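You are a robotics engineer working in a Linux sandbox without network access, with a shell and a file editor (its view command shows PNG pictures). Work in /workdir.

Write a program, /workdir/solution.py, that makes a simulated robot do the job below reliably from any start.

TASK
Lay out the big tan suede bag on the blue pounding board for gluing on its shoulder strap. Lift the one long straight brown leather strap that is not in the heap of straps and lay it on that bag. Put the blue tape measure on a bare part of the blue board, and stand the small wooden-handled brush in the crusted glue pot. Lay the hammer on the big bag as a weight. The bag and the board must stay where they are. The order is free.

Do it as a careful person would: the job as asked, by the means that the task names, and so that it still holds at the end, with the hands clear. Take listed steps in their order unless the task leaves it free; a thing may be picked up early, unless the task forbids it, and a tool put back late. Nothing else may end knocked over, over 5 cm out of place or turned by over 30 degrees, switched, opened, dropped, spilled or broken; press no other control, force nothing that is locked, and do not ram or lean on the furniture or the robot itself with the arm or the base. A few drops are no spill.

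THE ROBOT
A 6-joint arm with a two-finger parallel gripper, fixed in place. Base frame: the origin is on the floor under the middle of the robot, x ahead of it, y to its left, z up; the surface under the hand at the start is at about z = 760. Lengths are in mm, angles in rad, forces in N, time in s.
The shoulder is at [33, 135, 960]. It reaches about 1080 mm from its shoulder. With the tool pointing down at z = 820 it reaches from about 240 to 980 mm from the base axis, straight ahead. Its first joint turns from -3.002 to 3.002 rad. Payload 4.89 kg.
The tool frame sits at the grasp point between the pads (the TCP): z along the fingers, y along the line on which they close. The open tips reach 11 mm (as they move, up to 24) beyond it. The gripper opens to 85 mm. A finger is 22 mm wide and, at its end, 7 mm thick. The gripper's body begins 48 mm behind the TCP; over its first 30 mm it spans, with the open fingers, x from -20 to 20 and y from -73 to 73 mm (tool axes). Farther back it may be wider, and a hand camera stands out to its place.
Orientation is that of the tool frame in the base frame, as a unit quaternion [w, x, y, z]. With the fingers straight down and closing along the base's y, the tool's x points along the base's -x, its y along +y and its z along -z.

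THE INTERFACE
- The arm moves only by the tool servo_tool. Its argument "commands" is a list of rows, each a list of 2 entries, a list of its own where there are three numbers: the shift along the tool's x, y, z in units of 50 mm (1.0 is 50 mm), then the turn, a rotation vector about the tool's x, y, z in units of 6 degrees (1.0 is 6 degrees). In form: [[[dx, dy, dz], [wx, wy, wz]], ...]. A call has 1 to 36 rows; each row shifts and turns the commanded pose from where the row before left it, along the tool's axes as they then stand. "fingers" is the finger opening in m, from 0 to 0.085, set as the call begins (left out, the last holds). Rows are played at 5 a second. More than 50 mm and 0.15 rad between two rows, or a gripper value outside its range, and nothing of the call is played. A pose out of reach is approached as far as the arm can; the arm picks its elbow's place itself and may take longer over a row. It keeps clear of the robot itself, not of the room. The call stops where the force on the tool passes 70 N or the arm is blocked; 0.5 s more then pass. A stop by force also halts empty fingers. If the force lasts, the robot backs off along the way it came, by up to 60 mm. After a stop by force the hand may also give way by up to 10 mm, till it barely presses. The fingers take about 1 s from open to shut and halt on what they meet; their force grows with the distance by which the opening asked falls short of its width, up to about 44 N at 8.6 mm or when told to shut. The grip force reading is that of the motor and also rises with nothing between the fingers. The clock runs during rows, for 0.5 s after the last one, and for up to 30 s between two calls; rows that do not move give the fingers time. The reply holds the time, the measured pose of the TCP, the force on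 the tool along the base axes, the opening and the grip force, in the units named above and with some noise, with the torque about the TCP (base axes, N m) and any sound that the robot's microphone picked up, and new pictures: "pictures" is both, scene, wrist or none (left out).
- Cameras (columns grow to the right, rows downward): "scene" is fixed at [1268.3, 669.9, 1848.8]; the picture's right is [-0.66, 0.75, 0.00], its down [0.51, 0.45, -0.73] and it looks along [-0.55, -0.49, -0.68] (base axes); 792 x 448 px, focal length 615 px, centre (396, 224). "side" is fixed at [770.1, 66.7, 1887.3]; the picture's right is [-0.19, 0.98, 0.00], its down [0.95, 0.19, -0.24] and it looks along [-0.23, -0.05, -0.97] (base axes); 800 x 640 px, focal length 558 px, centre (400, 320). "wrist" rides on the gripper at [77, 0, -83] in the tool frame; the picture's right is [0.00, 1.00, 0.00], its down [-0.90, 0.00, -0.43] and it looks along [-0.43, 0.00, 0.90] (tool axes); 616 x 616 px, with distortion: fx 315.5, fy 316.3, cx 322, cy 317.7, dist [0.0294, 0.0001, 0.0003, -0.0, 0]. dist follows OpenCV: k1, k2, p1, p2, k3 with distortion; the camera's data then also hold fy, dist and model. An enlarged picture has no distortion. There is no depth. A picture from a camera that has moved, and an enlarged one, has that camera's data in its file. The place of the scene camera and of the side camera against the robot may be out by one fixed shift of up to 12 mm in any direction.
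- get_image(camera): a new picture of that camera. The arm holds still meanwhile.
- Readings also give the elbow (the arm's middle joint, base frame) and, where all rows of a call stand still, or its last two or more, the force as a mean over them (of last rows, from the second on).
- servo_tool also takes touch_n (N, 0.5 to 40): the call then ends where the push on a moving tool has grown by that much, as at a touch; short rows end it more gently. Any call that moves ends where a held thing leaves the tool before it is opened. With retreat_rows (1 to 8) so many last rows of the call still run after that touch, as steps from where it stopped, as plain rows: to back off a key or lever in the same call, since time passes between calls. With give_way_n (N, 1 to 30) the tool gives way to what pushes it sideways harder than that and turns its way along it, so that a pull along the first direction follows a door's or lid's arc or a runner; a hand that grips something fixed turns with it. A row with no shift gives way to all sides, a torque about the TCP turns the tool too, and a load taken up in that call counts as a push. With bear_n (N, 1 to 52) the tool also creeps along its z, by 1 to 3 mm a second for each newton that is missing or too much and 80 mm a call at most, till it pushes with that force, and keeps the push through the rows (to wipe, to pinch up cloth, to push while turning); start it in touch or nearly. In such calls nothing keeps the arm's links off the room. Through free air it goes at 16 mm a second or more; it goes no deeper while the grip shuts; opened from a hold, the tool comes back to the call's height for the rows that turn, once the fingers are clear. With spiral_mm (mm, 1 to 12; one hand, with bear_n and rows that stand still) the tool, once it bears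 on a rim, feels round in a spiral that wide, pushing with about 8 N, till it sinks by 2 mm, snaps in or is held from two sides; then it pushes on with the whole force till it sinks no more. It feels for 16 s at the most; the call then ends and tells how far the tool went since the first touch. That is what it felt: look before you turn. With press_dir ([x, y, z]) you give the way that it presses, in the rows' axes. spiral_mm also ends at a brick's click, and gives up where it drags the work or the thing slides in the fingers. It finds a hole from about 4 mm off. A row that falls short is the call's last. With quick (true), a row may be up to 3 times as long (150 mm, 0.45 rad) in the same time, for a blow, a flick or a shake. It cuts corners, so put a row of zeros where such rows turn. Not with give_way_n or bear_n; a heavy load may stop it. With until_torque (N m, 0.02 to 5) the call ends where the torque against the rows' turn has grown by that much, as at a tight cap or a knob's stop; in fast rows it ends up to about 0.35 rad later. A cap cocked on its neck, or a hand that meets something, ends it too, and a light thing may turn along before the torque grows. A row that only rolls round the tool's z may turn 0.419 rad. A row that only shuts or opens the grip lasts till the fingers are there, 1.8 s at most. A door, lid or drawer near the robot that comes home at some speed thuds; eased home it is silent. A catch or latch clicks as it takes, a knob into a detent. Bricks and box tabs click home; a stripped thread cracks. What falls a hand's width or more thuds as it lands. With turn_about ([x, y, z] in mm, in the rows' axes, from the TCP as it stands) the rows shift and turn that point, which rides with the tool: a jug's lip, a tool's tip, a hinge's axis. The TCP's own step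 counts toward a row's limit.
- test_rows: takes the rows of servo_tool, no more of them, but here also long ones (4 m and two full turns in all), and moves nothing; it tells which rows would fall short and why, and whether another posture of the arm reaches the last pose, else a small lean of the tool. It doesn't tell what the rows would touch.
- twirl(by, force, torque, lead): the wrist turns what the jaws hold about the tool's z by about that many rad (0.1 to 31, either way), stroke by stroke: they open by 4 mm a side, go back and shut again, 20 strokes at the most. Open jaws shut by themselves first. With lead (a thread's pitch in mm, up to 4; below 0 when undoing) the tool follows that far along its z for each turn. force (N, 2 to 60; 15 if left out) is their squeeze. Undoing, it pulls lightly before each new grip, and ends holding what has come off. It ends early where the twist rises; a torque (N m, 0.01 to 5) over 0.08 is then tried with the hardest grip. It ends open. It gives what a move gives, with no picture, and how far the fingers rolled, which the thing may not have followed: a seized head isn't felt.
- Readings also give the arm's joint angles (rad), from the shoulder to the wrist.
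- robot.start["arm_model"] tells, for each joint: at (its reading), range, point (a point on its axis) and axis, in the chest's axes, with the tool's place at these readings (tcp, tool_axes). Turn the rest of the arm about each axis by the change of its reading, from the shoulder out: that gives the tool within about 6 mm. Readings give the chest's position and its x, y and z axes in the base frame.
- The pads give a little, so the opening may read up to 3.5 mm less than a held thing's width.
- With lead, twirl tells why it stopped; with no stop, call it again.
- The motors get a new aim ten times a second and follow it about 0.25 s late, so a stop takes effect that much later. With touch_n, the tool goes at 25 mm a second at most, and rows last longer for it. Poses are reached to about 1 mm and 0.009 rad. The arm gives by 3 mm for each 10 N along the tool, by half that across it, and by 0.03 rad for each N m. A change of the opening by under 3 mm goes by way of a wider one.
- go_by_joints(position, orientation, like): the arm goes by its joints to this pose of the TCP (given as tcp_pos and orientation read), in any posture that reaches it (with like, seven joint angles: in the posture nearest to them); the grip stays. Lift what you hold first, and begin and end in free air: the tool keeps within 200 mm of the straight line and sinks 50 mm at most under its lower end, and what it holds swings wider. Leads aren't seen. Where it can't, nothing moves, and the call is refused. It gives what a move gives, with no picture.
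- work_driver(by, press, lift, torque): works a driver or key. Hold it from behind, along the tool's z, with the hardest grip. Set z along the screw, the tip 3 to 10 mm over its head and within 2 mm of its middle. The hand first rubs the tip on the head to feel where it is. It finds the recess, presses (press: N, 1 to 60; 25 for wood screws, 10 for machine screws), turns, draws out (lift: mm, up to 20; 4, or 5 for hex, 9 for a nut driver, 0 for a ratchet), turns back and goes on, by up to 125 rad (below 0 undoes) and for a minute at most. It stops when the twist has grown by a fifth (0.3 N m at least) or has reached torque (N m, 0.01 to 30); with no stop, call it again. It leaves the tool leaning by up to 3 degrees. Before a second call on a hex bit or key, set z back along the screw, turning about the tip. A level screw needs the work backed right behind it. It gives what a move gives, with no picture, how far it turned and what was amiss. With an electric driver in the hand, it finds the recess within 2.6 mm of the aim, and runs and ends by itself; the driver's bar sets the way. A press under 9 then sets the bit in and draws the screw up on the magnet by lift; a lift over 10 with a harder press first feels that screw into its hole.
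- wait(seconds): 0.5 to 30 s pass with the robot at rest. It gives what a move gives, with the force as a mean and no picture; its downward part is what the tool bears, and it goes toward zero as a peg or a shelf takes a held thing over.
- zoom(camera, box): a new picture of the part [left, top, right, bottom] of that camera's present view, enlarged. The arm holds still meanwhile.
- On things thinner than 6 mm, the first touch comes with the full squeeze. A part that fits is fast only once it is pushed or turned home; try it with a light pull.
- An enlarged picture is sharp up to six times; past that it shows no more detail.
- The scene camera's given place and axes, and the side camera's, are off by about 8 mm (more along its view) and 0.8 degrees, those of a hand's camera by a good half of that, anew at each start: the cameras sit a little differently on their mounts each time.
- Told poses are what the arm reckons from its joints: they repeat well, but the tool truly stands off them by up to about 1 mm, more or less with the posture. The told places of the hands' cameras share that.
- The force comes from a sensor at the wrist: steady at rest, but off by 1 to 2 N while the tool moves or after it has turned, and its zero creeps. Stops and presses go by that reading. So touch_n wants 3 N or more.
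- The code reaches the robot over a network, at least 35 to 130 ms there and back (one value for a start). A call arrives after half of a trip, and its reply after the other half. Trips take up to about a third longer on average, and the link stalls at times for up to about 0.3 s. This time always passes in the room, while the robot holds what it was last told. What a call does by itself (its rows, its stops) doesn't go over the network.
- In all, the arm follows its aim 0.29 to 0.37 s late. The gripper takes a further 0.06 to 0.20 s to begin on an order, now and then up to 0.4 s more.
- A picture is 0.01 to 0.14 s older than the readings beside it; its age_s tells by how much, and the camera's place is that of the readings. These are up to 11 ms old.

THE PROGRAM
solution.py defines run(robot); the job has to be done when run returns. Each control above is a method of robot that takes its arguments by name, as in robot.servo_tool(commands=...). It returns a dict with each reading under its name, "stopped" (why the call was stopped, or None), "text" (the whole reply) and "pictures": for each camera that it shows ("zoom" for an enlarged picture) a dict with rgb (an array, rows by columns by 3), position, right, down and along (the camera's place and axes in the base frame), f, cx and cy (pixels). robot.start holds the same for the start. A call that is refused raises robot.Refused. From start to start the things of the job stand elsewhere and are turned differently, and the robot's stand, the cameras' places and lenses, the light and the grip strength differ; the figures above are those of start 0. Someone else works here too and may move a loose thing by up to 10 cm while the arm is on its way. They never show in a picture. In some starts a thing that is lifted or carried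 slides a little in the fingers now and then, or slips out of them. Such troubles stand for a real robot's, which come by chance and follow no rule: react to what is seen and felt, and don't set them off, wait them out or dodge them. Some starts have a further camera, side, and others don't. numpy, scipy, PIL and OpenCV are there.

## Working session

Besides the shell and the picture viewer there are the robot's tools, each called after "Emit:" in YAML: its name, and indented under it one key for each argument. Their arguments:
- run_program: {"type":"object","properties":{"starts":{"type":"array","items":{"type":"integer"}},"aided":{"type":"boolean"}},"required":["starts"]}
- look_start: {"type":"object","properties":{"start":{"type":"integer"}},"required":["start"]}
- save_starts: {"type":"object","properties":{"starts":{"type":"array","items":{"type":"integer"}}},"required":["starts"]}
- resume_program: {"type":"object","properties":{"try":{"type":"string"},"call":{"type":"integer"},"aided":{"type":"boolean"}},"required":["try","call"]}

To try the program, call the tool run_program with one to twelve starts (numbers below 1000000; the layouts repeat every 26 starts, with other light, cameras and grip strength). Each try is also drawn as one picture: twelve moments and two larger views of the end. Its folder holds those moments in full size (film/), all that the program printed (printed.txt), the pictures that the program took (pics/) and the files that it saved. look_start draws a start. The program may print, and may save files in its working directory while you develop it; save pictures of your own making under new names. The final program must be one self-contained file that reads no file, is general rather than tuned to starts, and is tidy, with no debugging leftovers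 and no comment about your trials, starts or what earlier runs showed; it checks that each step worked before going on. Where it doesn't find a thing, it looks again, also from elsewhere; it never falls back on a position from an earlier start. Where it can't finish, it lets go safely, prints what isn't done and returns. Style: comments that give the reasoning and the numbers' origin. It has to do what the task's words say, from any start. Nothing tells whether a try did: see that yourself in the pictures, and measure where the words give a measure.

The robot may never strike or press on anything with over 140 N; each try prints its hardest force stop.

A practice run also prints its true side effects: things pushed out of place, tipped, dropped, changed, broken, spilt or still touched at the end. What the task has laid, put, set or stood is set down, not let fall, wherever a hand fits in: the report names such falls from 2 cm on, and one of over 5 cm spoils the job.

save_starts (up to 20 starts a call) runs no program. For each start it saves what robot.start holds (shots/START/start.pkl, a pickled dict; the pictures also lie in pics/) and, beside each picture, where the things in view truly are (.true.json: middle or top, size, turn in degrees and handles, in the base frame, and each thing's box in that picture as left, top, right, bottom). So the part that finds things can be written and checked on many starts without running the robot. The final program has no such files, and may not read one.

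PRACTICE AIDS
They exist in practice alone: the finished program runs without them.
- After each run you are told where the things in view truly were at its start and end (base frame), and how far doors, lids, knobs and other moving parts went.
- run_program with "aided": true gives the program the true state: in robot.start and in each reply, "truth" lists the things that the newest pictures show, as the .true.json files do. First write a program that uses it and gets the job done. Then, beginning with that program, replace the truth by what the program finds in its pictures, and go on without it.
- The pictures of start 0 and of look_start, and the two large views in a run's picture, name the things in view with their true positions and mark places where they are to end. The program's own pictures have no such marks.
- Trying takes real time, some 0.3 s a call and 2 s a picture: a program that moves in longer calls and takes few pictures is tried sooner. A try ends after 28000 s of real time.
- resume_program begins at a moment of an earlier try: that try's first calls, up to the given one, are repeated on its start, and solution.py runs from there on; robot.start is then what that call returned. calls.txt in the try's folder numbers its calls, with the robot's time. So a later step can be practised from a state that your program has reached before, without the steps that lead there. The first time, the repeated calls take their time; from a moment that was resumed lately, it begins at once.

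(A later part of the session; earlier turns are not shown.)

View /workdir/v/a.png

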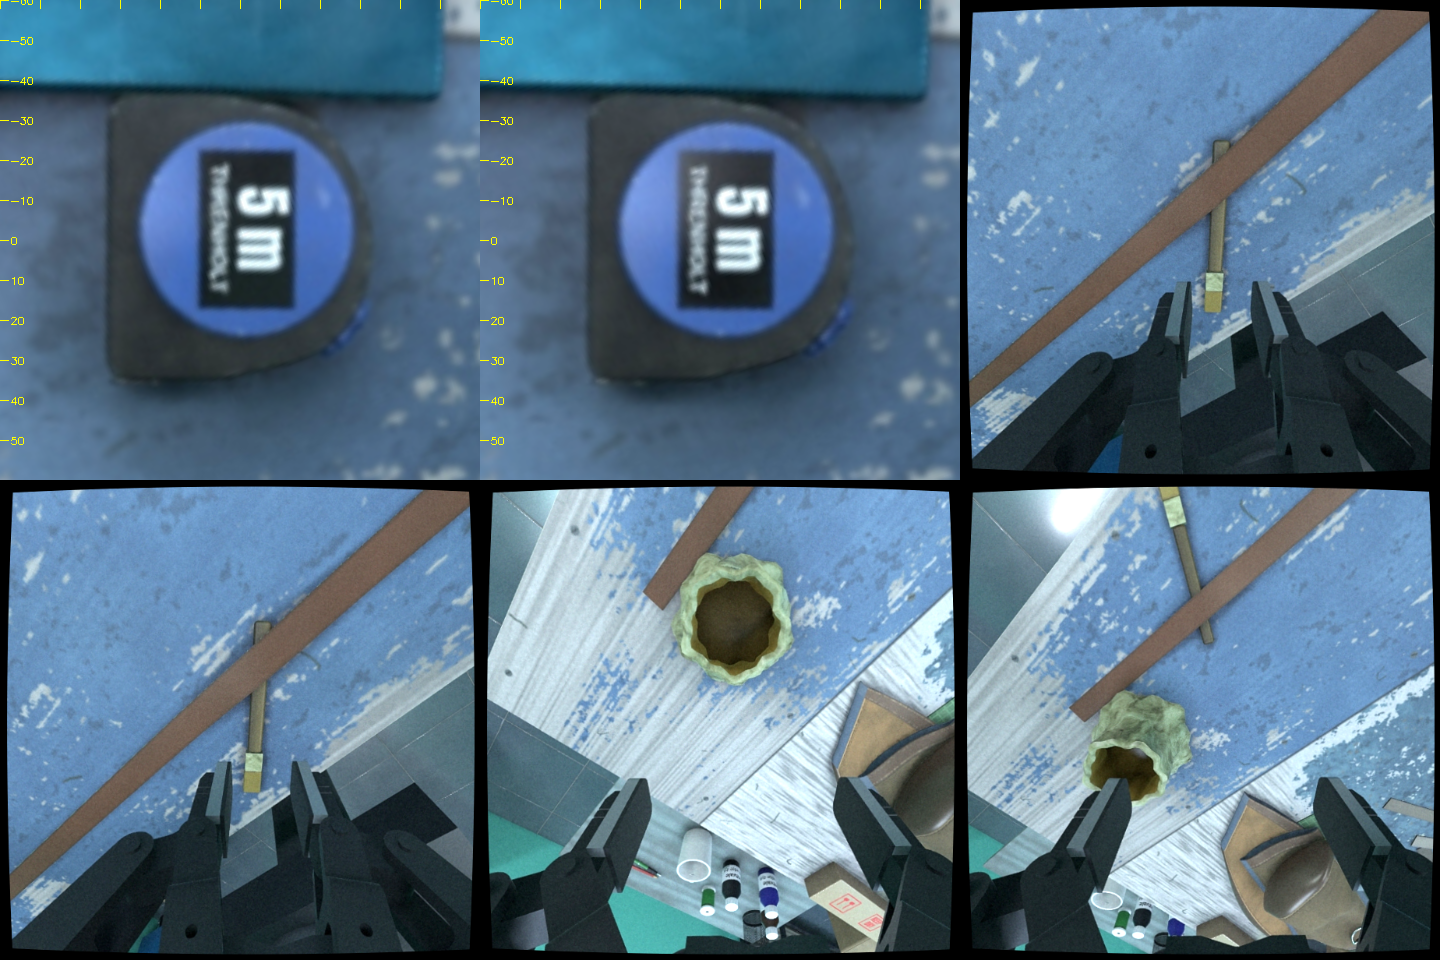

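```bash
cd /workdir && ls && cat build.sh && wc -l src/* && cat src/a_head.py src/b_see.py
```

```text
bagz.npy
build.sh
cal.pkl
dev
k1.py
k2.py
k3.py
lay.py
lg.sh
mont.py
mounts.pkl
ortho.py
p1.py
p2.py
p3.py
p4.py
pics
pm.py
runs
rv.py
rv2.py
shots
solution.py
src
start0
t1.py
t2.py
t2.txt
t3.py
t4.py
t5.py
t6.py
tr.py
v
#!/bin/bash
# build.sh            -> final file;   build.sh injN -> with the development hook
cd /workdir
python - "$@" <<'P'
import sys,glob
s='\n\n\n'.join(open(f).read().strip('\n') for f in sorted(glob.glob('src/*.py')))+'\n'
if len(sys.argv)>1: s+=open('dev/hook.py').read()+open(f'dev/{sys.argv[1]}.py').read()
compile(s,'solution.py','exec'); open('solution.py','w').write(s); print(len(s.splitlines()),'lines')
P
   58 src/a_head.py
  310 src/b_see.py
  117 src/c_arm.py
  370 src/d_job.py
  855 total
"""Lays out a suede bag for gluing: hammer and strap on the bag, tape measure on
the bare board, brush in the glue pot.

Everything is found with the wrist camera, by fitting coloured models of the
things to its pictures. Lengths are in mm and angles in rad. The work frame has
the base's axes and its origin where the arm's first axis meets the plane of
the bench, so z is a height above the bench. A thing's pose is (x, y, z, yaw),
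with z the height of what it lies on.
"""
import itertools
import math

import cv2
import numpy as np
from scipy.optimize import least_squares
from scipy.spatial.transform import Rotation

rad = math.radians

# In the base frame: the first joint's axis (arm model) and the bench top (task sheet).
ORIGIN = np.array([60.0, 0.0, 760.0])


def wrap(angle):
    return (angle + math.pi) % (2 * math.pi) - math.pi


def ahead(yaw):
    return np.array([math.cos(yaw), math.sin(yaw)])


def bearing(vector):
    return math.atan2(vector[1], vector[0])


def distance(a, b=(0, 0)):
    """Level distance between two points, or of one from the arm's axis."""
    return math.hypot(a[0] - b[0], a[1] - b[1])


def placed(poses, points):
    """Points (x, y, z) of a thing's own frame, with the thing at one pose or at many."""
    poses, points = np.asarray(poses, np.float32)[..., None, :], np.asarray(points, np.float32)
    cos, sin = np.cos(poses[..., 3]), np.sin(poses[..., 3])
    x = poses[..., 0] + cos * points[:, 0] - sin * points[:, 1]
    y = poses[..., 1] + sin * points[:, 0] + cos * points[:, 1]
    return np.stack([x, y, poses[..., 2] + points[:, 2]], -1)


def shifted(pose, x=0.0, y=0.0, z=0.0, turn=0.0):
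    """A pose moved along its own axes and then turned."""
    return np.append(placed(pose, [(x, y, z)])[0], pose[3] + turn).astype(float)


def grid(*axes):
    """All combinations of the values given for each axis, one to a row."""
    return np.stack(np.meshgrid(*axes, indexing='ij'), -1).reshape(-1, len(axes))


# ---------------------------------------------------------------- seeing

# A colour is (ln R/G, ln B/G, ln brightness). Exposure and colour cast only add a constant
# to these, so each material is given by its difference from the bag's suede, as measured in
# wrist pictures, and by how far shade, gloss and grain spread it.
SUEDE_AS_SEEN = (0.13, -0.23)
MATERIALS = {
    'suede': ((0.00, 0.00, 0.00), (0.06, 0.11, 0.22)),
    'board': ((-0.93, 0.50, -0.10), (0.22, 0.12, 0.60)),
    'strap': ((0.05, 0.13, -0.27), (0.08, 0.05, 0.30)),
    'grip': ((-0.18, 0.20, -0.40), (0.06, 0.05, 0.50)),
    'steel': ((-0.32, 0.37, -0.95), (0.14, 0.12, 0.45)),
    'shank': ((-0.37, 0.41, -0.55), (0.10, 0.07, 0.45)),
    'case': ((-0.23, 0.27, -0.55), (0.06, 0.06, 0.35)),
    'button': ((-0.52, 0.76, -0.30), (0.14, 0.12, 0.50)),
    'wood': ((-0.11, 0.08, -0.30), (0.05, 0.08, 0.30)),
    'ferrule': ((-0.22, 0.06, 0.20), (0.06, 0.08, 0.30)),
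    'bristle': ((-0.09, -0.14, -0.05), (0.05, 0.12, 0.30)),
    'crust': ((-0.24, 0.03, 0.00), (0.06, 0.09, 0.45)),
    'glue': ((0.00, -0.42, -1.25), (0.08, 0.26, 0.55)),
}


class Lens:
    """What is learnt about the wrist camera at the start and holds for all its pictures."""

    def __init__(self):
        self.mount = np.zeros(6)  # its shift and turn from the told place, in tool axes
        self.suede = np.zeros(3)  # the colour that it gives the bag


class View:
    """One wrist picture, with the geometry to look up any point of the room in it."""

    def __init__(self, picture, tool, tool_axes, opening, lens):
        self.lens, self.tool_axes, self.likeness = lens, tool_axes, {}
        self.told_place = np.array(picture['position']) - ORIGIN
        self.told_axes = np.array([picture['right'], picture['down'], picture['along']]).T
        self.matrix = np.array([[picture['f'], 0, picture['cx']],
                                [0, picture['fy'], picture['cy']], [0, 0, 1]])
        self.rgb = cv2.undistort(picture['rgb'], self.matrix, np.array(picture['dist']))
        logs = np.log(cv2.GaussianBlur(self.rgb.astype(np.float32), (0, 0), 0.9) + 4)
        self.colour = np.dstack([logs[..., 0] - logs[..., 1], logs[..., 2] - logs[..., 1],
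                                 logs.mean(2)])
        self.free = (cv2.erode(self.rgb.max(2), np.ones((5, 5))) > 0) & self.past_fingers(tool, opening)

    def past_fingers(self, tool, opening):
        """The pixels that look past the finger tips (tool z 24, x within 11) or between the pads."""
        rows, columns = np.indices(self.rgb.shape[:2])
        rays = np.dstack([columns, rows, np.ones_like(rows)]) @ (
            self.tool_axes.T @ self.told_axes @ np.linalg.inv(self.matrix)).T
        eye = (self.told_place - tool) @ self.tool_axes
        x, y = (eye[:2] + rays[..., :2] / rays[..., 2:] * (27 - eye[2])).transpose(2, 0, 1)
        return (x > 19) | ((x > -50) & (np.abs(y) < opening / 2 - 5))

    def camera(self):
        shift, turn = self.lens.mount.reshape(2, 3) @ self.tool_axes.T
        return self.told_place + shift, Rotation.from_rotvec(turn).as_matrix() @ self.told_axes

    def on_level(self, pixels, z=0.0):
        """Where the rays through these pixels meet the level z."""
        place, axes = self.camera()
        rays = np.c_[pixels, np.ones(len(pixels))] @ np.linalg.inv(self.matrix).T @ axes.T
        return place + rays * ((z - place[2]) / rays[:, 2:])

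    def shows(self, material, points):
        """How like the material (0 to 1) the picture is at these points; NaN where hidden."""
        if material not in self.likeness:
            mean, spread = MATERIALS[material]
            off = (self.colour - np.float32(self.lens.suede + mean)) / np.float32(spread)
            self.likeness[material] = np.where(self.free, np.exp(-0.5 * (off ** 2).sum(2)), np.nan)
        place, axes = self.camera()
        seen = (np.float32(points) - np.float32(place)) @ np.float32(axes @ self.matrix.T)
        pixels = (seen[..., :2] / np.maximum(seen[..., 2:], 1e-3)).clip(-9, 9999)
        return cv2.remap(self.likeness[material], pixels.reshape(len(pixels), -1, 2), None,
                         cv2.INTER_LINEAR, borderValue=np.nan).reshape(pixels.shape[:-1])


def calibrate_mount(views, lens):
    """Finds how the camera really sits: marks on the bench must fall on the same spot from
    every view. The told place is some 5 mm off, more than the grips here can spare."""
    sift = cv2.SIFT_create(1500, contrastThreshold=0.02)
    marks = [sift.detectAndCompute(cv2.cvtColor(view.rgb, cv2.COLOR_RGB2GRAY),
                                   np.uint8(view.free)) for view in views]
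    pairs = []
    for (one, (keys1, codes1)), (two, (keys2, codes2)) in itertools.combinations(zip(views, marks), 2):
        if distance(one.told_place, two.told_place) > 450 or min(len(keys1), len(keys2)) < 2:
            continue
        both = np.array([keys1[best.queryIdx].pt + keys2[best.trainIdx].pt
                         for best, second in cv2.BFMatcher().knnMatch(codes1, codes2, 2)
                         if best.distance < 0.75 * second.distance]).reshape(-1, 4)
        # Marks that disagree by more than the mount can explain aren't on the bench.
        gaps = np.linalg.norm(one.on_level(both[:, :2]) - two.on_level(both[:, 2:]), axis=1)
        pairs.append((one, two, both[gaps < 25]))

    usual = np.array([3, 3, 3, 0.005, 0.005, 0.005])  # the mount's play on each axis

    def misfit(mount):
        lens.mount = mount
        gaps = [(one.on_level(both[:, :2]) - two.on_level(both[:, 2:]))[:, :2].ravel()
                for one, two, both in pairs]
        return np.concatenate(gaps + [mount / usual])

    for tolerance in (3.0, 0.7):
        lens.mount = least_squares(misfit, lens.mount, loss='cauchy', f_scale=tolerance,
                                   x_scale=usual).x


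def calibrate_colour(views, lens):
    """Takes the widest patch of tan as the bag and its colour as the reference.
    Returns the patch's place, or None if there is none as wide as a hand."""
    widest, spot = 50, None
    for view in views:
        tan = view.free & (np.abs(view.colour[..., :2] - SUEDE_AS_SEEN).max(2) < 0.13)
        depth = cv2.distanceTransform(np.pad(cv2.medianBlur(np.uint8(tan), 7), 1), cv2.DIST_L2, 5)
        radius, (column, row) = cv2.minMaxLoc(depth[1:-1, 1:-1])[1::2]
        if radius > widest:
            widest, spot = radius, view.on_level([(column, row)], 40)[0]
            rows, columns = np.indices(tan.shape)
            lens.suede = np.median(view.colour[np.hypot(columns - column, rows - row) < radius], 0)
    return spot


def beside(line, offsets, pitch):
    """Points along a line of (x, y, z), set out to its right by each offset."""
    points = []
    for a, b in zip(np.array(line[:-1], float), np.array(line[1:], float)):
        right = np.array([b[1] - a[1], a[0] - b[0], 0]) / distance(a, b)
        count = max(1, round(distance(a, b) / pitch))
        points += [a + (b - a) * (i + 0.5) / count + right * offset
                   for i in range(count) for offset in offsets]
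    return np.array(points)


def closed(*corners):
    return [*corners, corners[0]]


def box(x0, x1, half_width, z):
    return closed((x0, -half_width, z), (x1, -half_width, z), (x1, half_width, z), (x0, half_width, z))


def ring(radius, z):
    return closed(*[(*radius * ahead(i * math.pi / 8), z) for i in range(16)])


class Model:
    """A thing as patches of colour. It fits where the picture shows each patch's material just
    inside the patch's outline and not outside it, which asks nothing of the ground it lies on.
    A patch is (material, share of the score, anticlockwise outline, how far to look inside,
    how far outside); the first patch covers the origin. turns is how many headings to try."""

    def __init__(self, turns, *patches):
        self.turns, self.material, self.z = turns, patches[0][0], np.mean(patches[0][2], 0)[2]
        self.patches = [(material, share, beside(outline, (-0.4 * inside, -inside), 1.5 * inside),
                         beside(outline, (outside - 0.6 * inside, outside), 1.5 * inside))
                        for material, share, outline, inside, outside in patches]
        self.size = max(np.abs(outer[:, :2]).max() for *_, outer in self.patches)

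    def score(self, view, poses, most=999):
        """0 for no fit to 1 for a perfect one, from at most so many points of each patch."""
        total, in_sight = 0.0, 0.0
        for material, share, inner, outer in self.patches:
            some = np.linspace(0, len(inner) - 1, min(most, len(inner))).astype(int)
            contrast = (view.shows(material, placed(poses, inner[some]))
                        - view.shows(material, placed(poses, outer[some])))
            seen = np.isfinite(contrast).mean(1)
            # Averaging the roots favours a fit of all patches over a perfect fit of one.
            total = total + share * np.sqrt(seen * np.nan_to_num(contrast).mean(1).clip(0))
            in_sight = in_sight + share * seen
        return (total / np.maximum(in_sight, 0.75)) ** 2

    def refine(self, view, pose, step=4.0):
        """Climbs from a pose to the best fit near it. Returns (score, pose)."""
        moves = grid((0, -1, 1), (0, -1, 1), [0], (0, -1 / self.size, 1 / self.size))
        for _ in range(40):
            scores = self.score(view, pose + step * moves)
            pose = pose + step * moves[scores.argmax()]
            if scores.argmax() == 0:
                step /= 2
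                if step < 0.5:
                    break
        return scores.max(), pose

    def search(self, view, ground, centre=(0, 0), radius=1000, pitch=6):
        """The best fit within the radius, as (score, pose). ground gives heights at points."""
        steps = np.arange(-radius, radius + 1.0, pitch)
        spots = grid(steps, steps, [0], [0])
        spots = spots[np.hypot(spots[:, 0], spots[:, 1]) <= radius] + (*centre[:2], 0, 0)
        spots[:, 2] = ground(spots)
        like = [view.shows(self.material, some[:, :3] + (0, 0, self.z)) for some in chunks(spots)]
        spots = spots[np.concatenate(like) > 0.4]
        if not len(spots):
            return 0.0, None
        poses = np.repeat(spots, self.turns, 0)
        poses[:, 3] = np.arange(len(poses)) % self.turns * (2 * math.pi / self.turns)
        for most, keep in ((5, 1500), (15, 100), (999, 4)):  # sift, cheaply at first
            scores = np.concatenate([self.score(view, some, most) for some in chunks(poses)])
            poses = poses[np.argsort(-scores)[:keep]]
        return max((self.refine(view, pose) for pose in poses), key=lambda fit: fit[0])


def chunks(rows):
    """OpenCV looks up at most 32767 rows at a time."""
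    return np.array_split(rows, len(rows) // 30000 + 1)


# The things' sizes were measured in pictures taken from straight above them.
# Hammer: x runs from the head to the end of the grip. The claw is left out, so that the
# model fits with either side up.
HAMMER = Model(60, ('grip', 0.5, box(-67, 67, 12, 18), 5, 5),
               ('shank', 0.25, [(-67, -8, 21), (-67, 8, 21)], 4, 4),
               ('steel', 0.25, box(-161, -133, 50, 15), 6, 22))
# Tape measure on its edge: x runs along the case towards the button.
TAPE_ON_EDGE = Model(24, ('case', 0.6, closed((-32, -15, 48), (-12, -16, 63), (17, -16, 60),
                                              (17, 16, 60), (-12, 16, 63), (-32, 15, 48)), 5, 5),
                     ('button', 0.4, box(15, 29, 8, 56), 4, 4))
# Brush: x runs from the butt to the bristles.
BRUSH = Model(60, ('wood', 0.5, box(-53, 53, 6, 6), 3.5, 3.5),
              ('ferrule', 0.25, box(55, 76, 8, 7), 4, 4),
              ('bristle', 0.25, box(77, 102, 8, 6), 4, 4))
POT = Model(1, ('glue', 0.5, ring(35, 83), 7, 7), ('crust', 0.5, ring(47, 83), 8, 50))
# Bag: x runs from its stuffed bottom to its hollow-cut mouth.
BAG_OUTLINE = [(-203, -208, 45), (0, -217, 30), (190, -230, 15), (160, -175, 15), (133, -100, 15),
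               (125, -20, 15), (145, 45, 15), (200, 110, 15), (262, 178, 15), (130, 198, 25),
               (0, 218, 38), (-130, 235, 45), (-150, 160, 80), (-170, 70, 90), (-190, -30, 88),
               (-200, -130, 75)]
BAG = Model(60, ('suede', 1.0, closed(*BAG_OUTLINE), 18, 18))
# A short piece of the strap, given by its two edges alone.
STRAP_PIECE = Model(24, ('strap', 0.5, [(-25, -13, 2), (25, -13, 2)], 5, 5),
                    ('strap', 0.5, [(25, 13, 2), (-25, 13, 2)], 5, 5))


def stripe(views, material, pose, steps, half_width):
    """How much more the pose's x axis looks like the material than its two sides do, at each
    of the steps along it and in the view that shows this best."""
    points = placed(pose, grid(steps, half_width * np.array([-0.4, 0.4, -1.6, 1.6]), [0]))
    like = np.array([view.shows(material, points).reshape(-1, 4) for view in views])
    return np.nan_to_num(like @ (0.5, 0.5, -0.5, -0.5)).max(0)


def stripe_end(views, material, pose, length, half_width):
    """How far along the pose's x axis a stripe goes on, up to the given length."""
    steps = np.arange(0, length, 2.0)
    contrast = stripe(views, material, pose, steps, half_width)
    return steps[np.cumsum(contrast - 0.2).argmax()]


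def trace_strap(views, ground, pose):
    """Follows a band of leather both ways from a piece of it. Returns poses from end to end."""
    halves = []
    sideways, turns = grid(np.arange(-4, 4.1), rad(3) * np.arange(-7, 8)).T
    for start in (pose, shifted(pose, turn=math.pi)):
        line, good = [start], 1
        while len(line) - good < 5 and len(line) < 45:  # bridges up to 80 mm under other things
            steps = np.c_[20 * np.cos(turns / 2), 20 * np.sin(turns / 2) + sideways, 0 * turns]
            poses = np.c_[placed(line[-1], steps), line[-1][3] + turns]
            poses[:, 2] = ground(poses)
            scores = np.max([STRAP_PIECE.score(view, poses) for view in views], 0)
            if scores.max() > 0.3:
                line.append(poses[(scores - 0.3 * np.abs(turns)).argmax()])
                good = len(line)
            else:
                line.append(shifted(line[-1], 20))
        last = shifted(line[good - 1], -15)
        end = shifted(last, stripe_end(views, 'strap', last, 80, 13))
        halves.append(np.array(line[:good - 1] + [end]))
    return np.r_[halves[1][:0:-1] - (0, 0, 0, math.pi), halves[0]]


def lengths(line):
    """How far along a line of poses each of them is."""
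    return np.r_[0, np.cumsum(np.linalg.norm(np.diff(line[:, :2], axis=0), axis=1))]


BOARD_TOP = 10


class Layout:
    """The bag and the board under it, as maps with 5 mm cells in the bag's frame."""
    STEPS = np.arange(-450, 451, 5.0)

    def __init__(self, bag, views):
        self.bag = bag
        cells = grid(self.STEPS, self.STEPS, [BOARD_TOP]).reshape(len(self.STEPS), -1, 3)
        self.points = placed(bag, cells.reshape(-1, 3)).reshape(cells.shape)
        outline = np.float32(BAG_OUTLINE)[:, :2].copy()
        # How far each cell is inside the bag's outline, and inside the bare part of the board.
        self.in_bag = np.array([[cv2.pointPolygonTest(outline, (x, y), True) for x, y, _ in row]
                                for row in cells.tolist()])
        blue = np.nan_to_num([view.shows('board', self.points) for view in views]).max(0) > 0.3
        bare = cv2.medianBlur(np.uint8(blue & (self.in_bag < 0)), 5)
        self.in_bare = 5 * cv2.distanceTransform(bare, cv2.DIST_L2, 5)
        # The stuffed bag is a wedge, measured by stereo: thick at the bottom, flat at the mouth.
        wedge = np.interp(cells[..., 0], (-200, -100, 0, 100, 250), (80, 60, 38, 24, 15))
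        self.heights = np.where(self.in_bag > 0, wedge, cells[..., 2] * bare)

    def look_up(self, chart, points):
        offsets, yaw = np.asarray(points)[..., :2] - self.bag[:2], self.bag[3]
        rows, columns = (np.rint((offsets @ ahead(axis) - self.STEPS[0]) / 5).astype(int)
                         .clip(0, len(self.STEPS) - 1) for axis in (yaw, yaw + math.pi / 2))
        return chart[rows, columns]

    def ground(self, points):
        return self.look_up(self.heights, points)


def level_bench(points):
    return np.zeros(len(points))
```

```bash
cd /workdir && cat src/c_arm.py
```

```text
# ---------------------------------------------------------------- moving

TRAVEL = 220  # TCP height at which the finger tips pass over the brush standing in the pot (186)


class Mishap(Exception):
    """A step didn't go as planned; the message tells how."""


def tool_axes(yaw, pitch):
    """The fingers point down at pitch 0. yaw is the heading of the side away from the camera,
    and pitch swings the fingers towards that side."""
    return Rotation.from_euler('ZY', [yaw, -pitch]).as_matrix() @ np.diag([-1, 1, -1])


def tip_reach(opening):
    """How far the finger tips stand beyond the TCP: they swing out as they shut."""
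    return np.interp(opening, (0, 30, 45, 60, 85), (24, 23.3, 21.5, 18.7, 11))


def within_reach(point, z):
    """The nearest place to a point that the downward hand reaches at height z (arm model)."""
    farthest = np.interp(z, (110, 220, 300, 440, 590), (895, 865, 835, 750, 610))
    return np.append(ahead(bearing(point)) * np.clip(distance(point), 255, farthest), z)


class Arm:
    def __init__(self, robot):
        self.robot, self.lens = robot, Lens()
        self.taken_from = None  # the grip pose at which the thing in the hand was picked up
        self.read(robot.start)

    def read(self, reply):
        self.place = np.array(reply['tcp_pos']) - ORIGIN
        self.axes = Rotation.from_quat(np.roll(reply['orientation'], -1)).as_matrix()
        self.opening = reply['gripper_width']
        first_joint = reply['joint angles'][0]
        self.yaw = first_joint + wrap(math.atan2(-self.axes[0, 1], self.axes[1, 1]) - first_joint)
        self.pitch = math.atan2(self.axes[:2, 2] @ ahead(self.yaw), -self.axes[2, 2])

    def play(self, rows, **options):
        """Runs servo rows. Returns whether they ended at a touch that was asked for."""
        for first in range(0, len(rows), 36):
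            try:
                reply = self.robot.servo_tool(commands=rows[first:first + 36], **options)
            except self.robot.Refused as refusal:
                raise Mishap(f'a move was refused: {refusal}') from refusal
            self.read(reply)
            if self.taken_from is not None and self.opening < 1.5:
                self.taken_from = None
                raise Mishap('it slipped out of the fingers')
            if reply['stopped']:
                if 'as much as was asked' in reply['stopped']:
                    return True
                raise Mishap(reply['stopped'])
        return False

    def move(self, place, yaw=None, pitch=None, step=45, swing=False, **options):
        """Goes to a place in rows of at most step mm: straight, or swinging about the arm's axis."""
        place = np.array(place[:3], float)
        # The wrist rolls 175 degrees either way from the first joint, which lags the tool's
        # bearing because the shoulder stands 135 mm to its side.
        first_joint = bearing(place) - math.asin(min(1, 135 / distance(place)))
        yaw = self.yaw if yaw is None else first_joint + np.clip(wrap(yaw - first_joint), -3, 3)
        ends = np.array([(*self.place, self.yaw, self.pitch),
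                         (*place, yaw, self.pitch if pitch is None else pitch)])
        length = np.linalg.norm(place - self.place)
        if swing:
            ends[:, :2] = [(distance(end), bearing(end)) for end in ends]
            length = np.linalg.norm((ends[1] - ends[0])[:3] * (1, ends[:, 0].max(), 1))
        turn = np.linalg.norm(ends[1, 3:] - ends[0, 3:])
        count = max(1, math.ceil(length / step), math.ceil(turn / min(0.14, step / 250)))
        rows, last, axes = [], self.place, self.axes
        for way in np.linspace(*ends, count + 1)[1:]:
            point = np.append(way[0] * ahead(way[1]), way[2]) if swing else way[:3]
            turned = tool_axes(*way[3:])
            rows.append([((point - last) @ axes / 50).tolist(),
                         (Rotation.from_matrix(axes.T @ turned).as_rotvec() / rad(6)).tolist()])
            last, axes = point, turned
        return self.play(rows, **options)

    def to_height(self, z, **options):
        return self.move((*self.place[:2], z), **options)

    def feel_down(self, z, force=4, step=4):
        """Sinks slowly towards height z. Returns whether it met something on the way. The arm
        stops 0.3 s late and gives 3 mm for 10 N, so 4 mm rows press with 20 N at the most."""
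        return self.to_height(z, step=step, touch_n=force)

    def travel(self, place, yaw, pitch=0.0, **options):
        """Rises over everything on the bench, if need be, and swings to a place up there."""
        if self.place[2] < TRAVEL - 10:
            self.move(within_reach(self.place, TRAVEL), pitch=0.0, step=30)
        self.move(place, yaw, pitch, swing=True, **options)

    def rest(self, rows=2, **options):
        self.play([[[0, 0, 0], [0, 0, 0]]] * rows, **options)

    def set_fingers(self, opening):
        self.rest(3, fingers=opening / 1000)

    def let_go(self, gap=16):
        """Opens just enough to come off the thing without nudging it."""
        self.taken_from = None
        self.set_fingers(min(85, self.opening + gap))

    def look(self):
        self.rest()  # a picture is up to 0.14 s older than its readings, so stand still first
        picture = self.robot.get_image(camera='wrist')['pictures']['wrist']
        return View(picture, self.place, self.axes, self.opening, self.lens)

    def look_down_on(self, point, yaw=None, **options):
        """Looks from nearly straight above, where a thing's height hardly shifts its picture.
        The camera is 77 mm behind the TCP; 15 mm more put the point mid-picture."""
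        yaw = bearing(point) if yaw is None else yaw
        self.travel(within_reach(point[:2] + 62 * ahead(yaw), TRAVEL + point[2]), yaw, **options)
        return self.look()
```

```bash
cd /workdir && cat src/d_job.py
```

```text
# ---------------------------------------------------------------- the job

TRIES = 6
CARRY = 140  # TCP height at which a held thing clears the pot (83) and the bag (92)
STRAP_LENGTH = 640
BRUSH_BUTT, BRUSH_TIP = -53, 102  # along the brush model's x
POT_FLOOR = 31                    # the glue's skin, felt with the brush

# Places in the bag's frame. The strap only fits along the bag's long diagonal. The hammer lies
# beside it on the flat part near the mouth, handle downhill; it would slide off the stuffed part.
STRAP_TAIL = (-218, -197, 0, rad(37.5))
HAMMER_GRIP = (68, -96, 0, rad(-55))


class Job:
    """Each of the steps hammer, tape, brush and strap looks where its thing is. It returns True
    if the thing is in place; if not, it moves it there and returns False, to be called again."""

    def __init__(self, robot):
        self.arm = Arm(robot)
        self.views, self.layout = [], None
        self.last_seen = {}    # by step: where its thing was last seen or left
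        self.dropped = set()   # steps whose thing fell, and so has still to be set down

    # ------------------------------------------------ finding

    def survey(self, second=False):
        """Pictures of all the bench within reach, from two arcs; the second set lies between
        and beyond the first. The views overlap by half, as the mount's calibration needs."""
        bearings = np.radians((72, 36, 0, -36, -72) if second else (54, 18, -18, -54))
        if bearing(self.arm.place) < 0:
            bearings = -bearings
        self.views = []
        for radius, pitch, sweep in ((420, 0.0, bearings), (600, rad(15), -bearings)):
            for yaw in sweep:
                self.arm.travel((*radius * ahead(yaw), 440), yaw, pitch, fingers=0.085)
                self.views.append(self.arm.look())

    def look_over_bag(self, centre):
        """From 550 mm up, the camera takes in the whole bag and board."""
        yaw = bearing(centre)
        self.arm.travel(within_reach(centre[:2] - 130 * ahead(yaw), 470), yaw, rad(5), fingers=0.085)
        return self.arm.look()

    def find_bag(self):
        for second in (False, True):
            self.survey(second)
            calibrate_mount(self.views, self.arm.lens)
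            spot = calibrate_colour(self.views, self.arm.lens)
            if spot is not None:
                view = self.look_over_bag(spot)
                score, bag = BAG.search(view, level_bench, spot, 250, 15)
                if score > 0.4:
                    self.layout = Layout(bag, self.views + [view])
                    return True
        return False

    def best_fit(self, models, view, *area):
        fits = [(*model.search(view, self.layout.ground, *area), model) for model in models]
        return max(fits, key=lambda fit: fit[0])

    def leads(self, name, models):
        """Places worth a close look: where the thing was last, then the best fits in the
        survey, then those in fresh surveys."""
        if name in self.last_seen:
            yield self.last_seen.pop(name)
        for fresh in range(3):
            if fresh:
                self.survey(second=fresh == 2)
            tried = []
            for score, pose, _ in sorted((self.best_fit(models, view) for view in self.views),
                                         key=lambda fit: -fit[0]):
                if score > 0.2 and len(tried) < 2 and all(distance(pose, old) > 60 for old in tried):
                    tried.append(pose)
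                    yield pose

    def find(self, name, *models):
        """Measures a thing from straight above. Returns its pose and the model that fits."""
        for spot in self.leads(name, models):
            for _ in range(3):
                view = self.arm.look_down_on(spot, fingers=0.085)
                score, pose, model = self.best_fit(models, view, spot, 160, 4)
                if score < 0.35:  # true fits from here score over 0.4, false ones under 0.3
                    break
                if distance(pose, spot) < 50:
                    self.last_seen[name] = pose
                    return pose, model
                spot = pose
        raise Mishap(f'the {name} is nowhere to be seen')

    # ------------------------------------------------ handling

    def approach(self, grip, opening, height):
        """Brings the open hand over a grip pose and returns the view from there."""
        if distance(within_reach(grip, 0), grip) > 20:
            raise Mishap('it is out of reach')
        self.arm.travel(within_reach(grip, TRAVEL), grip[3], fingers=opening / 1000)
        self.arm.move(grip[:3] + (0, 0, height), grip[3])
        return self.arm.look()

    def confirm(self, model, pose, view):
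        """A last look before the fingers go down: things may be moved while the arm travels."""
        score, now = model.search(view, lambda points: pose[2], pose, 30, 3)
        if score < 0.25 or distance(now, pose) > 10:
            raise Mishap('it is no longer where it was seen')

    def grasp(self, grip, width, tips):
        """Sinks over a thing of this width and shuts on it, with the tips so high off the ground."""
        arm, ground = self.arm, grip[2]
        arm.move((*grip[:2], arm.place[2]), grip[3])
        reach = tip_reach(arm.opening)
        doubt = 20 if ground > BOARD_TOP else 5  # the bag's height is known only roughly
        if arm.feel_down(ground + reach + max(doubt, tips) + 3):
            raise Mishap('a finger came down on something')
        # A low grip needs the ground's height to the millimetre, so the tips feel for it.
        if arm.feel_down(ground + reach + (tips if tips > 5 else -doubt), step=2):
            ground = arm.place[2] - reach
            arm.to_height(arm.place[2] + 5)  # takes the load off, which bends the arm
        arm.to_height(ground + tips + tip_reach(width))
        if width < 6:  # the first touch on a thin thing comes with the full squeeze: go in two steps
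            arm.set_fingers(16)
        arm.set_fingers(0)
        if not 0.45 * width < arm.opening < 1.2 * width + 3:
            raise Mishap(f'the fingers shut to {arm.opening:.0f} mm, not to about {width} mm')
        arm.taken_from = np.append(arm.place, arm.yaw)

    def carry(self, goal):
        """Takes the held thing to a grip pose and sets it down there by feel."""
        arm = self.arm
        arm.to_height(max(CARRY, arm.place[2] + 40), step=20)
        arm.move(within_reach(goal, CARRY), goal[3], step=28, swing=True)
        arm.rest()
        if not arm.feel_down(goal[2]):
            raise Mishap('there is no ground where it was to be set down')
        arm.let_go()

    def recover(self):
        """Puts a held thing back where it came from, and frees the hand."""
        arm = self.arm
        if arm.taken_from is not None:
            arm.to_height(arm.place[2] + 90, step=20)  # straight out of the pot, should it be in it
            arm.move(within_reach(arm.taken_from, TRAVEL), arm.taken_from[3], 0.0, step=28, swing=True)
            arm.feel_down(arm.taken_from[2] - 5)
        arm.let_go()
        arm.travel(within_reach(arm.place, TRAVEL), arm.yaw)

    # ------------------------------------------------ the four things

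    def hammer(self):
        pose, _ = self.find('hammer', HAMMER)
        head_and_middle = placed(pose, [(-147, 0, 0), (-50, 0, 0)])
        if self.layout.look_up(self.layout.in_bag, head_and_middle).min() > 15:
            if 'hammer' not in self.dropped:
                return True
        # Close to the head, for balance, yet with the finger (22 wide) clear of the claw.
        grip = shifted(pose, -114)
        grip[2] = self.layout.ground(grip)
        self.confirm(HAMMER, pose, self.approach(grip, 42, 120))
        self.grasp(grip, 18, tips=1.5)
        goal = shifted(self.layout.bag, *HAMMER_GRIP)
        self.carry(goal)
        self.last_seen['hammer'] = shifted(goal, 114, z=self.layout.ground(goal))
        return False

    def bare_spot(self):
        """The roomiest bare part of the board within reach, away from the hammer and the
        strap's tail, which may both overhang the bag."""
        layout = self.layout
        points = layout.points.reshape(-1, 3)
        room = layout.in_bare.ravel() * (np.hypot(points[:, 0], points[:, 1]) < 860)
        for end in (shifted(layout.bag, *STRAP_TAIL), shifted(shifted(layout.bag, *HAMMER_GRIP), 180)):
            room = np.minimum(room, np.linalg.norm(points[:, :2] - end[:2], axis=1) - 80)
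        if room.max() < 35:  # half the case's length
            raise Mishap('no bare part of the board is in reach')
        return points[room.argmax()]

    def tape(self):
        pose, model = self.find('tape', TAPE_ON_EDGE)
        if self.layout.look_up(self.layout.in_bare, pose) > 30 and 'tape' not in self.dropped:
            return True
        spot = self.bare_spot()
        grip = pose.copy()
        grip[3] = bearing(pose) + wrap(2 * (pose[3] - bearing(pose))) / 2  # either way round will do
        self.confirm(model, pose, self.approach(grip, 60, 130))
        self.grasp(grip, 32, tips=9)  # the pads then lie on the middle of the case
        self.carry(np.append(spot, self.layout.bag[3]))
        self.last_seen['tape'] = spot
        return False

    def brush_stands_in(self, pot):
        """Looks at the pot from the side for a wooden handle that rises from its rim."""
        return self.in_pot

    def brush_grip(self, pose, pot):
        """Where along the handle to take the brush, and how far to draw it along itself before
        lifting. The grip is 85 mm or more from the tip, so that the hand stays over the pot's
        rim, and its fingers should be clear of the strap and the pot."""
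        steps = np.arange(BRUSH_BUTT + 15, BRUSH_TIP - 84, 3.0)
        try:
            strap = self.strap_line()
        except Mishap:
            return 0.0, 0.0, False
        strap = np.array([along(strap, way) for way in np.arange(0, lengths(strap)[-1], 4)])

        def gap(points):  # to the edge of the strap, which is 26 wide
            return np.linalg.norm(points[..., None, :2] - strap[:, :2], axis=-1).min(-1) - 13

        footprint = grid((-11, 0, 11), (-22, 0, 22), [0])
        clear = np.array([gap(placed(shifted(pose, x), footprint)).min() for x in steps])
        from_pot = np.array([distance(shifted(pose, x), pot) for x in steps])
        best = (np.minimum(clear, 10) + np.minimum(from_pot, 140) / 2 - np.abs(steps) / 20).argmax()
        # A strap that lies over the brush would be lifted with it, so the brush is drawn out.
        body = np.arange(BRUSH_BUTT, BRUSH_TIP + 1, 5.0)
        crossed = body[gap(placed(pose, grid(body, [0], [0]))) < 8]
        draw = 0.0
        if len(crossed):
            draw = (crossed.max() - BRUSH_BUTT + 10 if crossed.mean() < steps[best]
                    else crossed.min() - BRUSH_TIP - 10)
            if min(distance(shifted(pose, x + draw), pot) for x in body) < 85:
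                draw = 0.0
        return steps[best], draw, clear[best] < 2

    def brush(self):
        arm = self.arm
        pot, _ = self.find('pot', POT)
        if self.brush_stands_in(pot):
            return True
        pose, _ = self.find('brush', BRUSH)
        offset, draw, over_strap = self.brush_grip(pose, pot)
        grip = shifted(pose, offset)
        self.confirm(BRUSH, pose, self.approach(grip, 30, 120))
        self.grasp(grip, 13, tips=3.5 if over_strap else 1)
        if draw:
            arm.to_height(arm.place[2] + 12, step=4)
            arm.move(shifted(np.append(arm.place, arm.yaw), draw), step=10, touch_n=6)
        arm.to_height(TRAVEL, step=25)

        # The hand will lie nearly level, pointing across the arm: the arm model reaches that
        # pose over all the bench with this heading.
        yaw = bearing(pot) + rad(np.interp(distance(pot), (600, 700, 880), (-80, -88, -110)))
        for _ in range(3):
            view = arm.look_down_on(pot, yaw, step=35)
            score, seen, _ = self.best_fit([POT], view, pot, 160, 4)
            if score < 0.35:
                raise Mishap('the pot is no longer where it was seen')
            moved, pot = distance(seen, pot), seen
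            if moved < 30:
                break
        self.last_seen['pot'] = pot
        self.stand_in(pot, yaw, BRUSH_TIP - offset)
        self.last_seen.pop('brush')
        self.in_pot = True
        return False

    def stand_in(self, pot, yaw, to_tip):
        """Turns the held brush bristles down, feels for the pot's floor, and leans it on the rim."""
        arm = self.arm
        pitch = rad(-84)  # 6 degrees short of level: the brush leans away from the hand
        tip = tool_axes(yaw, pitch) @ (-to_tip, 0, 20)
        arm.move(pot[:3] + (0, 0, 125) - tip, yaw, pitch, step=30)
        arm.move(pot[:3] + (0, 0, 100) - tip, yaw, pitch)
        arm.rest()
        touched = arm.feel_down(pot[2] + POT_FLOOR - 15 - tip[2], force=3)
        floor = arm.place[2]
        if not touched or floor + tip[2] > pot[2] + POT_FLOOR + 25:
            raise Mishap("the brush didn't come down on the pot's floor")
        # 31 mm off the middle its handle just meets the rim, so it doesn't topple when let go.
        arm.to_height(floor + 2)
        arm.move(arm.place - (*31 * ahead(yaw), 0), step=4)
        arm.to_height(floor + 0.3)
        arm.let_go(12)
        arm.move(arm.place - 55 * arm.axes[:, 2], step=15)
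        arm.move(within_reach(pot[:2] + 90 * ahead(yaw), 300), pitch=0.0, step=30)

    def strap_line(self, views=None):
        """The long strap in these views, as poses from end to end."""
        views, ground = views or self.views, self.layout.ground
        pieces = sorted((STRAP_PIECE.search(view, ground, pitch=12) for view in views),
                        key=lambda fit: -fit[0])
        lines = [trace_strap(views, ground, pose) for score, pose in pieces[:4] if score > 0.3]
        lines = [line for line in lines if abs(lengths(line)[-1] - STRAP_LENGTH) < 70]
        if not lines:
            raise Mishap('the long strap is nowhere to be seen')
        return min(lines, key=lambda line: abs(lengths(line)[-1] - STRAP_LENGTH))

    def strap(self):
        arm, layout = self.arm, self.layout
        if 'strap' in self.last_seen:
            self.look_over_bag(layout.bag)
            return True
        line = self.strap_line()
        if distance(line[0], layout.bag) < distance(line[-1], layout.bag):
            line = line[::-1] + (0, 0, 0, math.pi)
        # Held 165 mm from the end nearer the bag, its long part can hang free within the arm's
        # reach, and its short part still lies down flat ahead of the hand.
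        short = 165
        grip = along(line, lengths(line)[-1] - short)
        view = self.approach(grip, 45, 170)
        score, piece = STRAP_PIECE.refine(view, grip)
        if score < 0.3:
            raise Mishap('it is no longer where it was seen')
        seen = trace_strap([view], layout.ground, piece)
        closer = along(seen, lengths(seen)[-1] - short)
        if distance(closer, grip) > 30:
            raise Mishap('it is no longer where it was seen')
        self.grasp(closer, 3, tips=0.3)
        self.drape(STRAP_LENGTH - short)
        self.last_seen['strap'] = layout.bag
        return False

    def drape(self, long):
        """Lifts the strap till its long part hangs free, sets the tail on the bag's corner and
        pays the rest out along the diagonal."""
        arm = self.arm
        tail = shifted(self.layout.bag, *STRAP_TAIL)
        while distance(shifted(tail, long)) > 1015:  # the reach with the hand leaning out
            tail = shifted(tail, -5)
        top = long + 110  # the tail then hangs just over the bag and the pot
        # Rising towards the long part peels it off the bench instead of dragging it.
        arm.move(within_reach(arm.place[:2] - 150 * ahead(arm.yaw), top), step=30)
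        arm.move(shifted(tail, 55, z=top), tail[3], rad(32), step=20)
        arm.rest(6)  # lets it stop swinging
        # The hand stays a little nearer to the tail than the strap is long, so as not to drag it.
        for way, z in ((65, long + 50), (170, long - 70), (long - 150, 200), (long - 30, 120),
                       (long - 3, 75)):
            arm.move(shifted(tail, way, z=z), step=18)
        arm.move(shifted(tail, long, z=25), step=5, touch_n=3)
        arm.let_go(42)
        arm.move(shifted(tail, long - 60, z=arm.place[2] + 100))

    # ------------------------------------------------ the whole

    def see_to(self, step):
        """Repeats a step till its thing is seen in place."""
        name = step.__name__
        for _ in range(TRIES):
            try:
                if step():
                    return True
                self.dropped.discard(name)
            except Mishap as mishap:
                print(f'{name}: {mishap}')
                if 'slipped' in str(mishap):
                    self.dropped.add(name)
                    self.last_seen[name] = self.arm.place * (1, 1, 0)
                try:
                    self.recover()
                except Mishap as second:
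                    print(f'{name}: {second}')
        return False


def along(line, way):
    """The pose so far along a line of poses."""
    return np.array([np.interp(way, lengths(line), column) for column in line.T])


def run(robot):
    job = Job(robot)
    job.in_pot = False
    if not job.find_bag():
        print("Nothing is done: the bag wasn't found.")
        return
    # The strap comes last, since the tape measure or the brush may lie on it.
    steps = {job.hammer: "the hammer isn't on the bag",
             job.tape: "the tape measure isn't on the bare board",
             job.brush: "the brush isn't standing in the pot",
             job.strap: "the strap isn't on the bag"}
    undone = [lack for step, lack in steps.items() if not job.see_to(step)]
    print('Not done: ' + '; '.join(undone) + '.' if undone else 'All done.')
```

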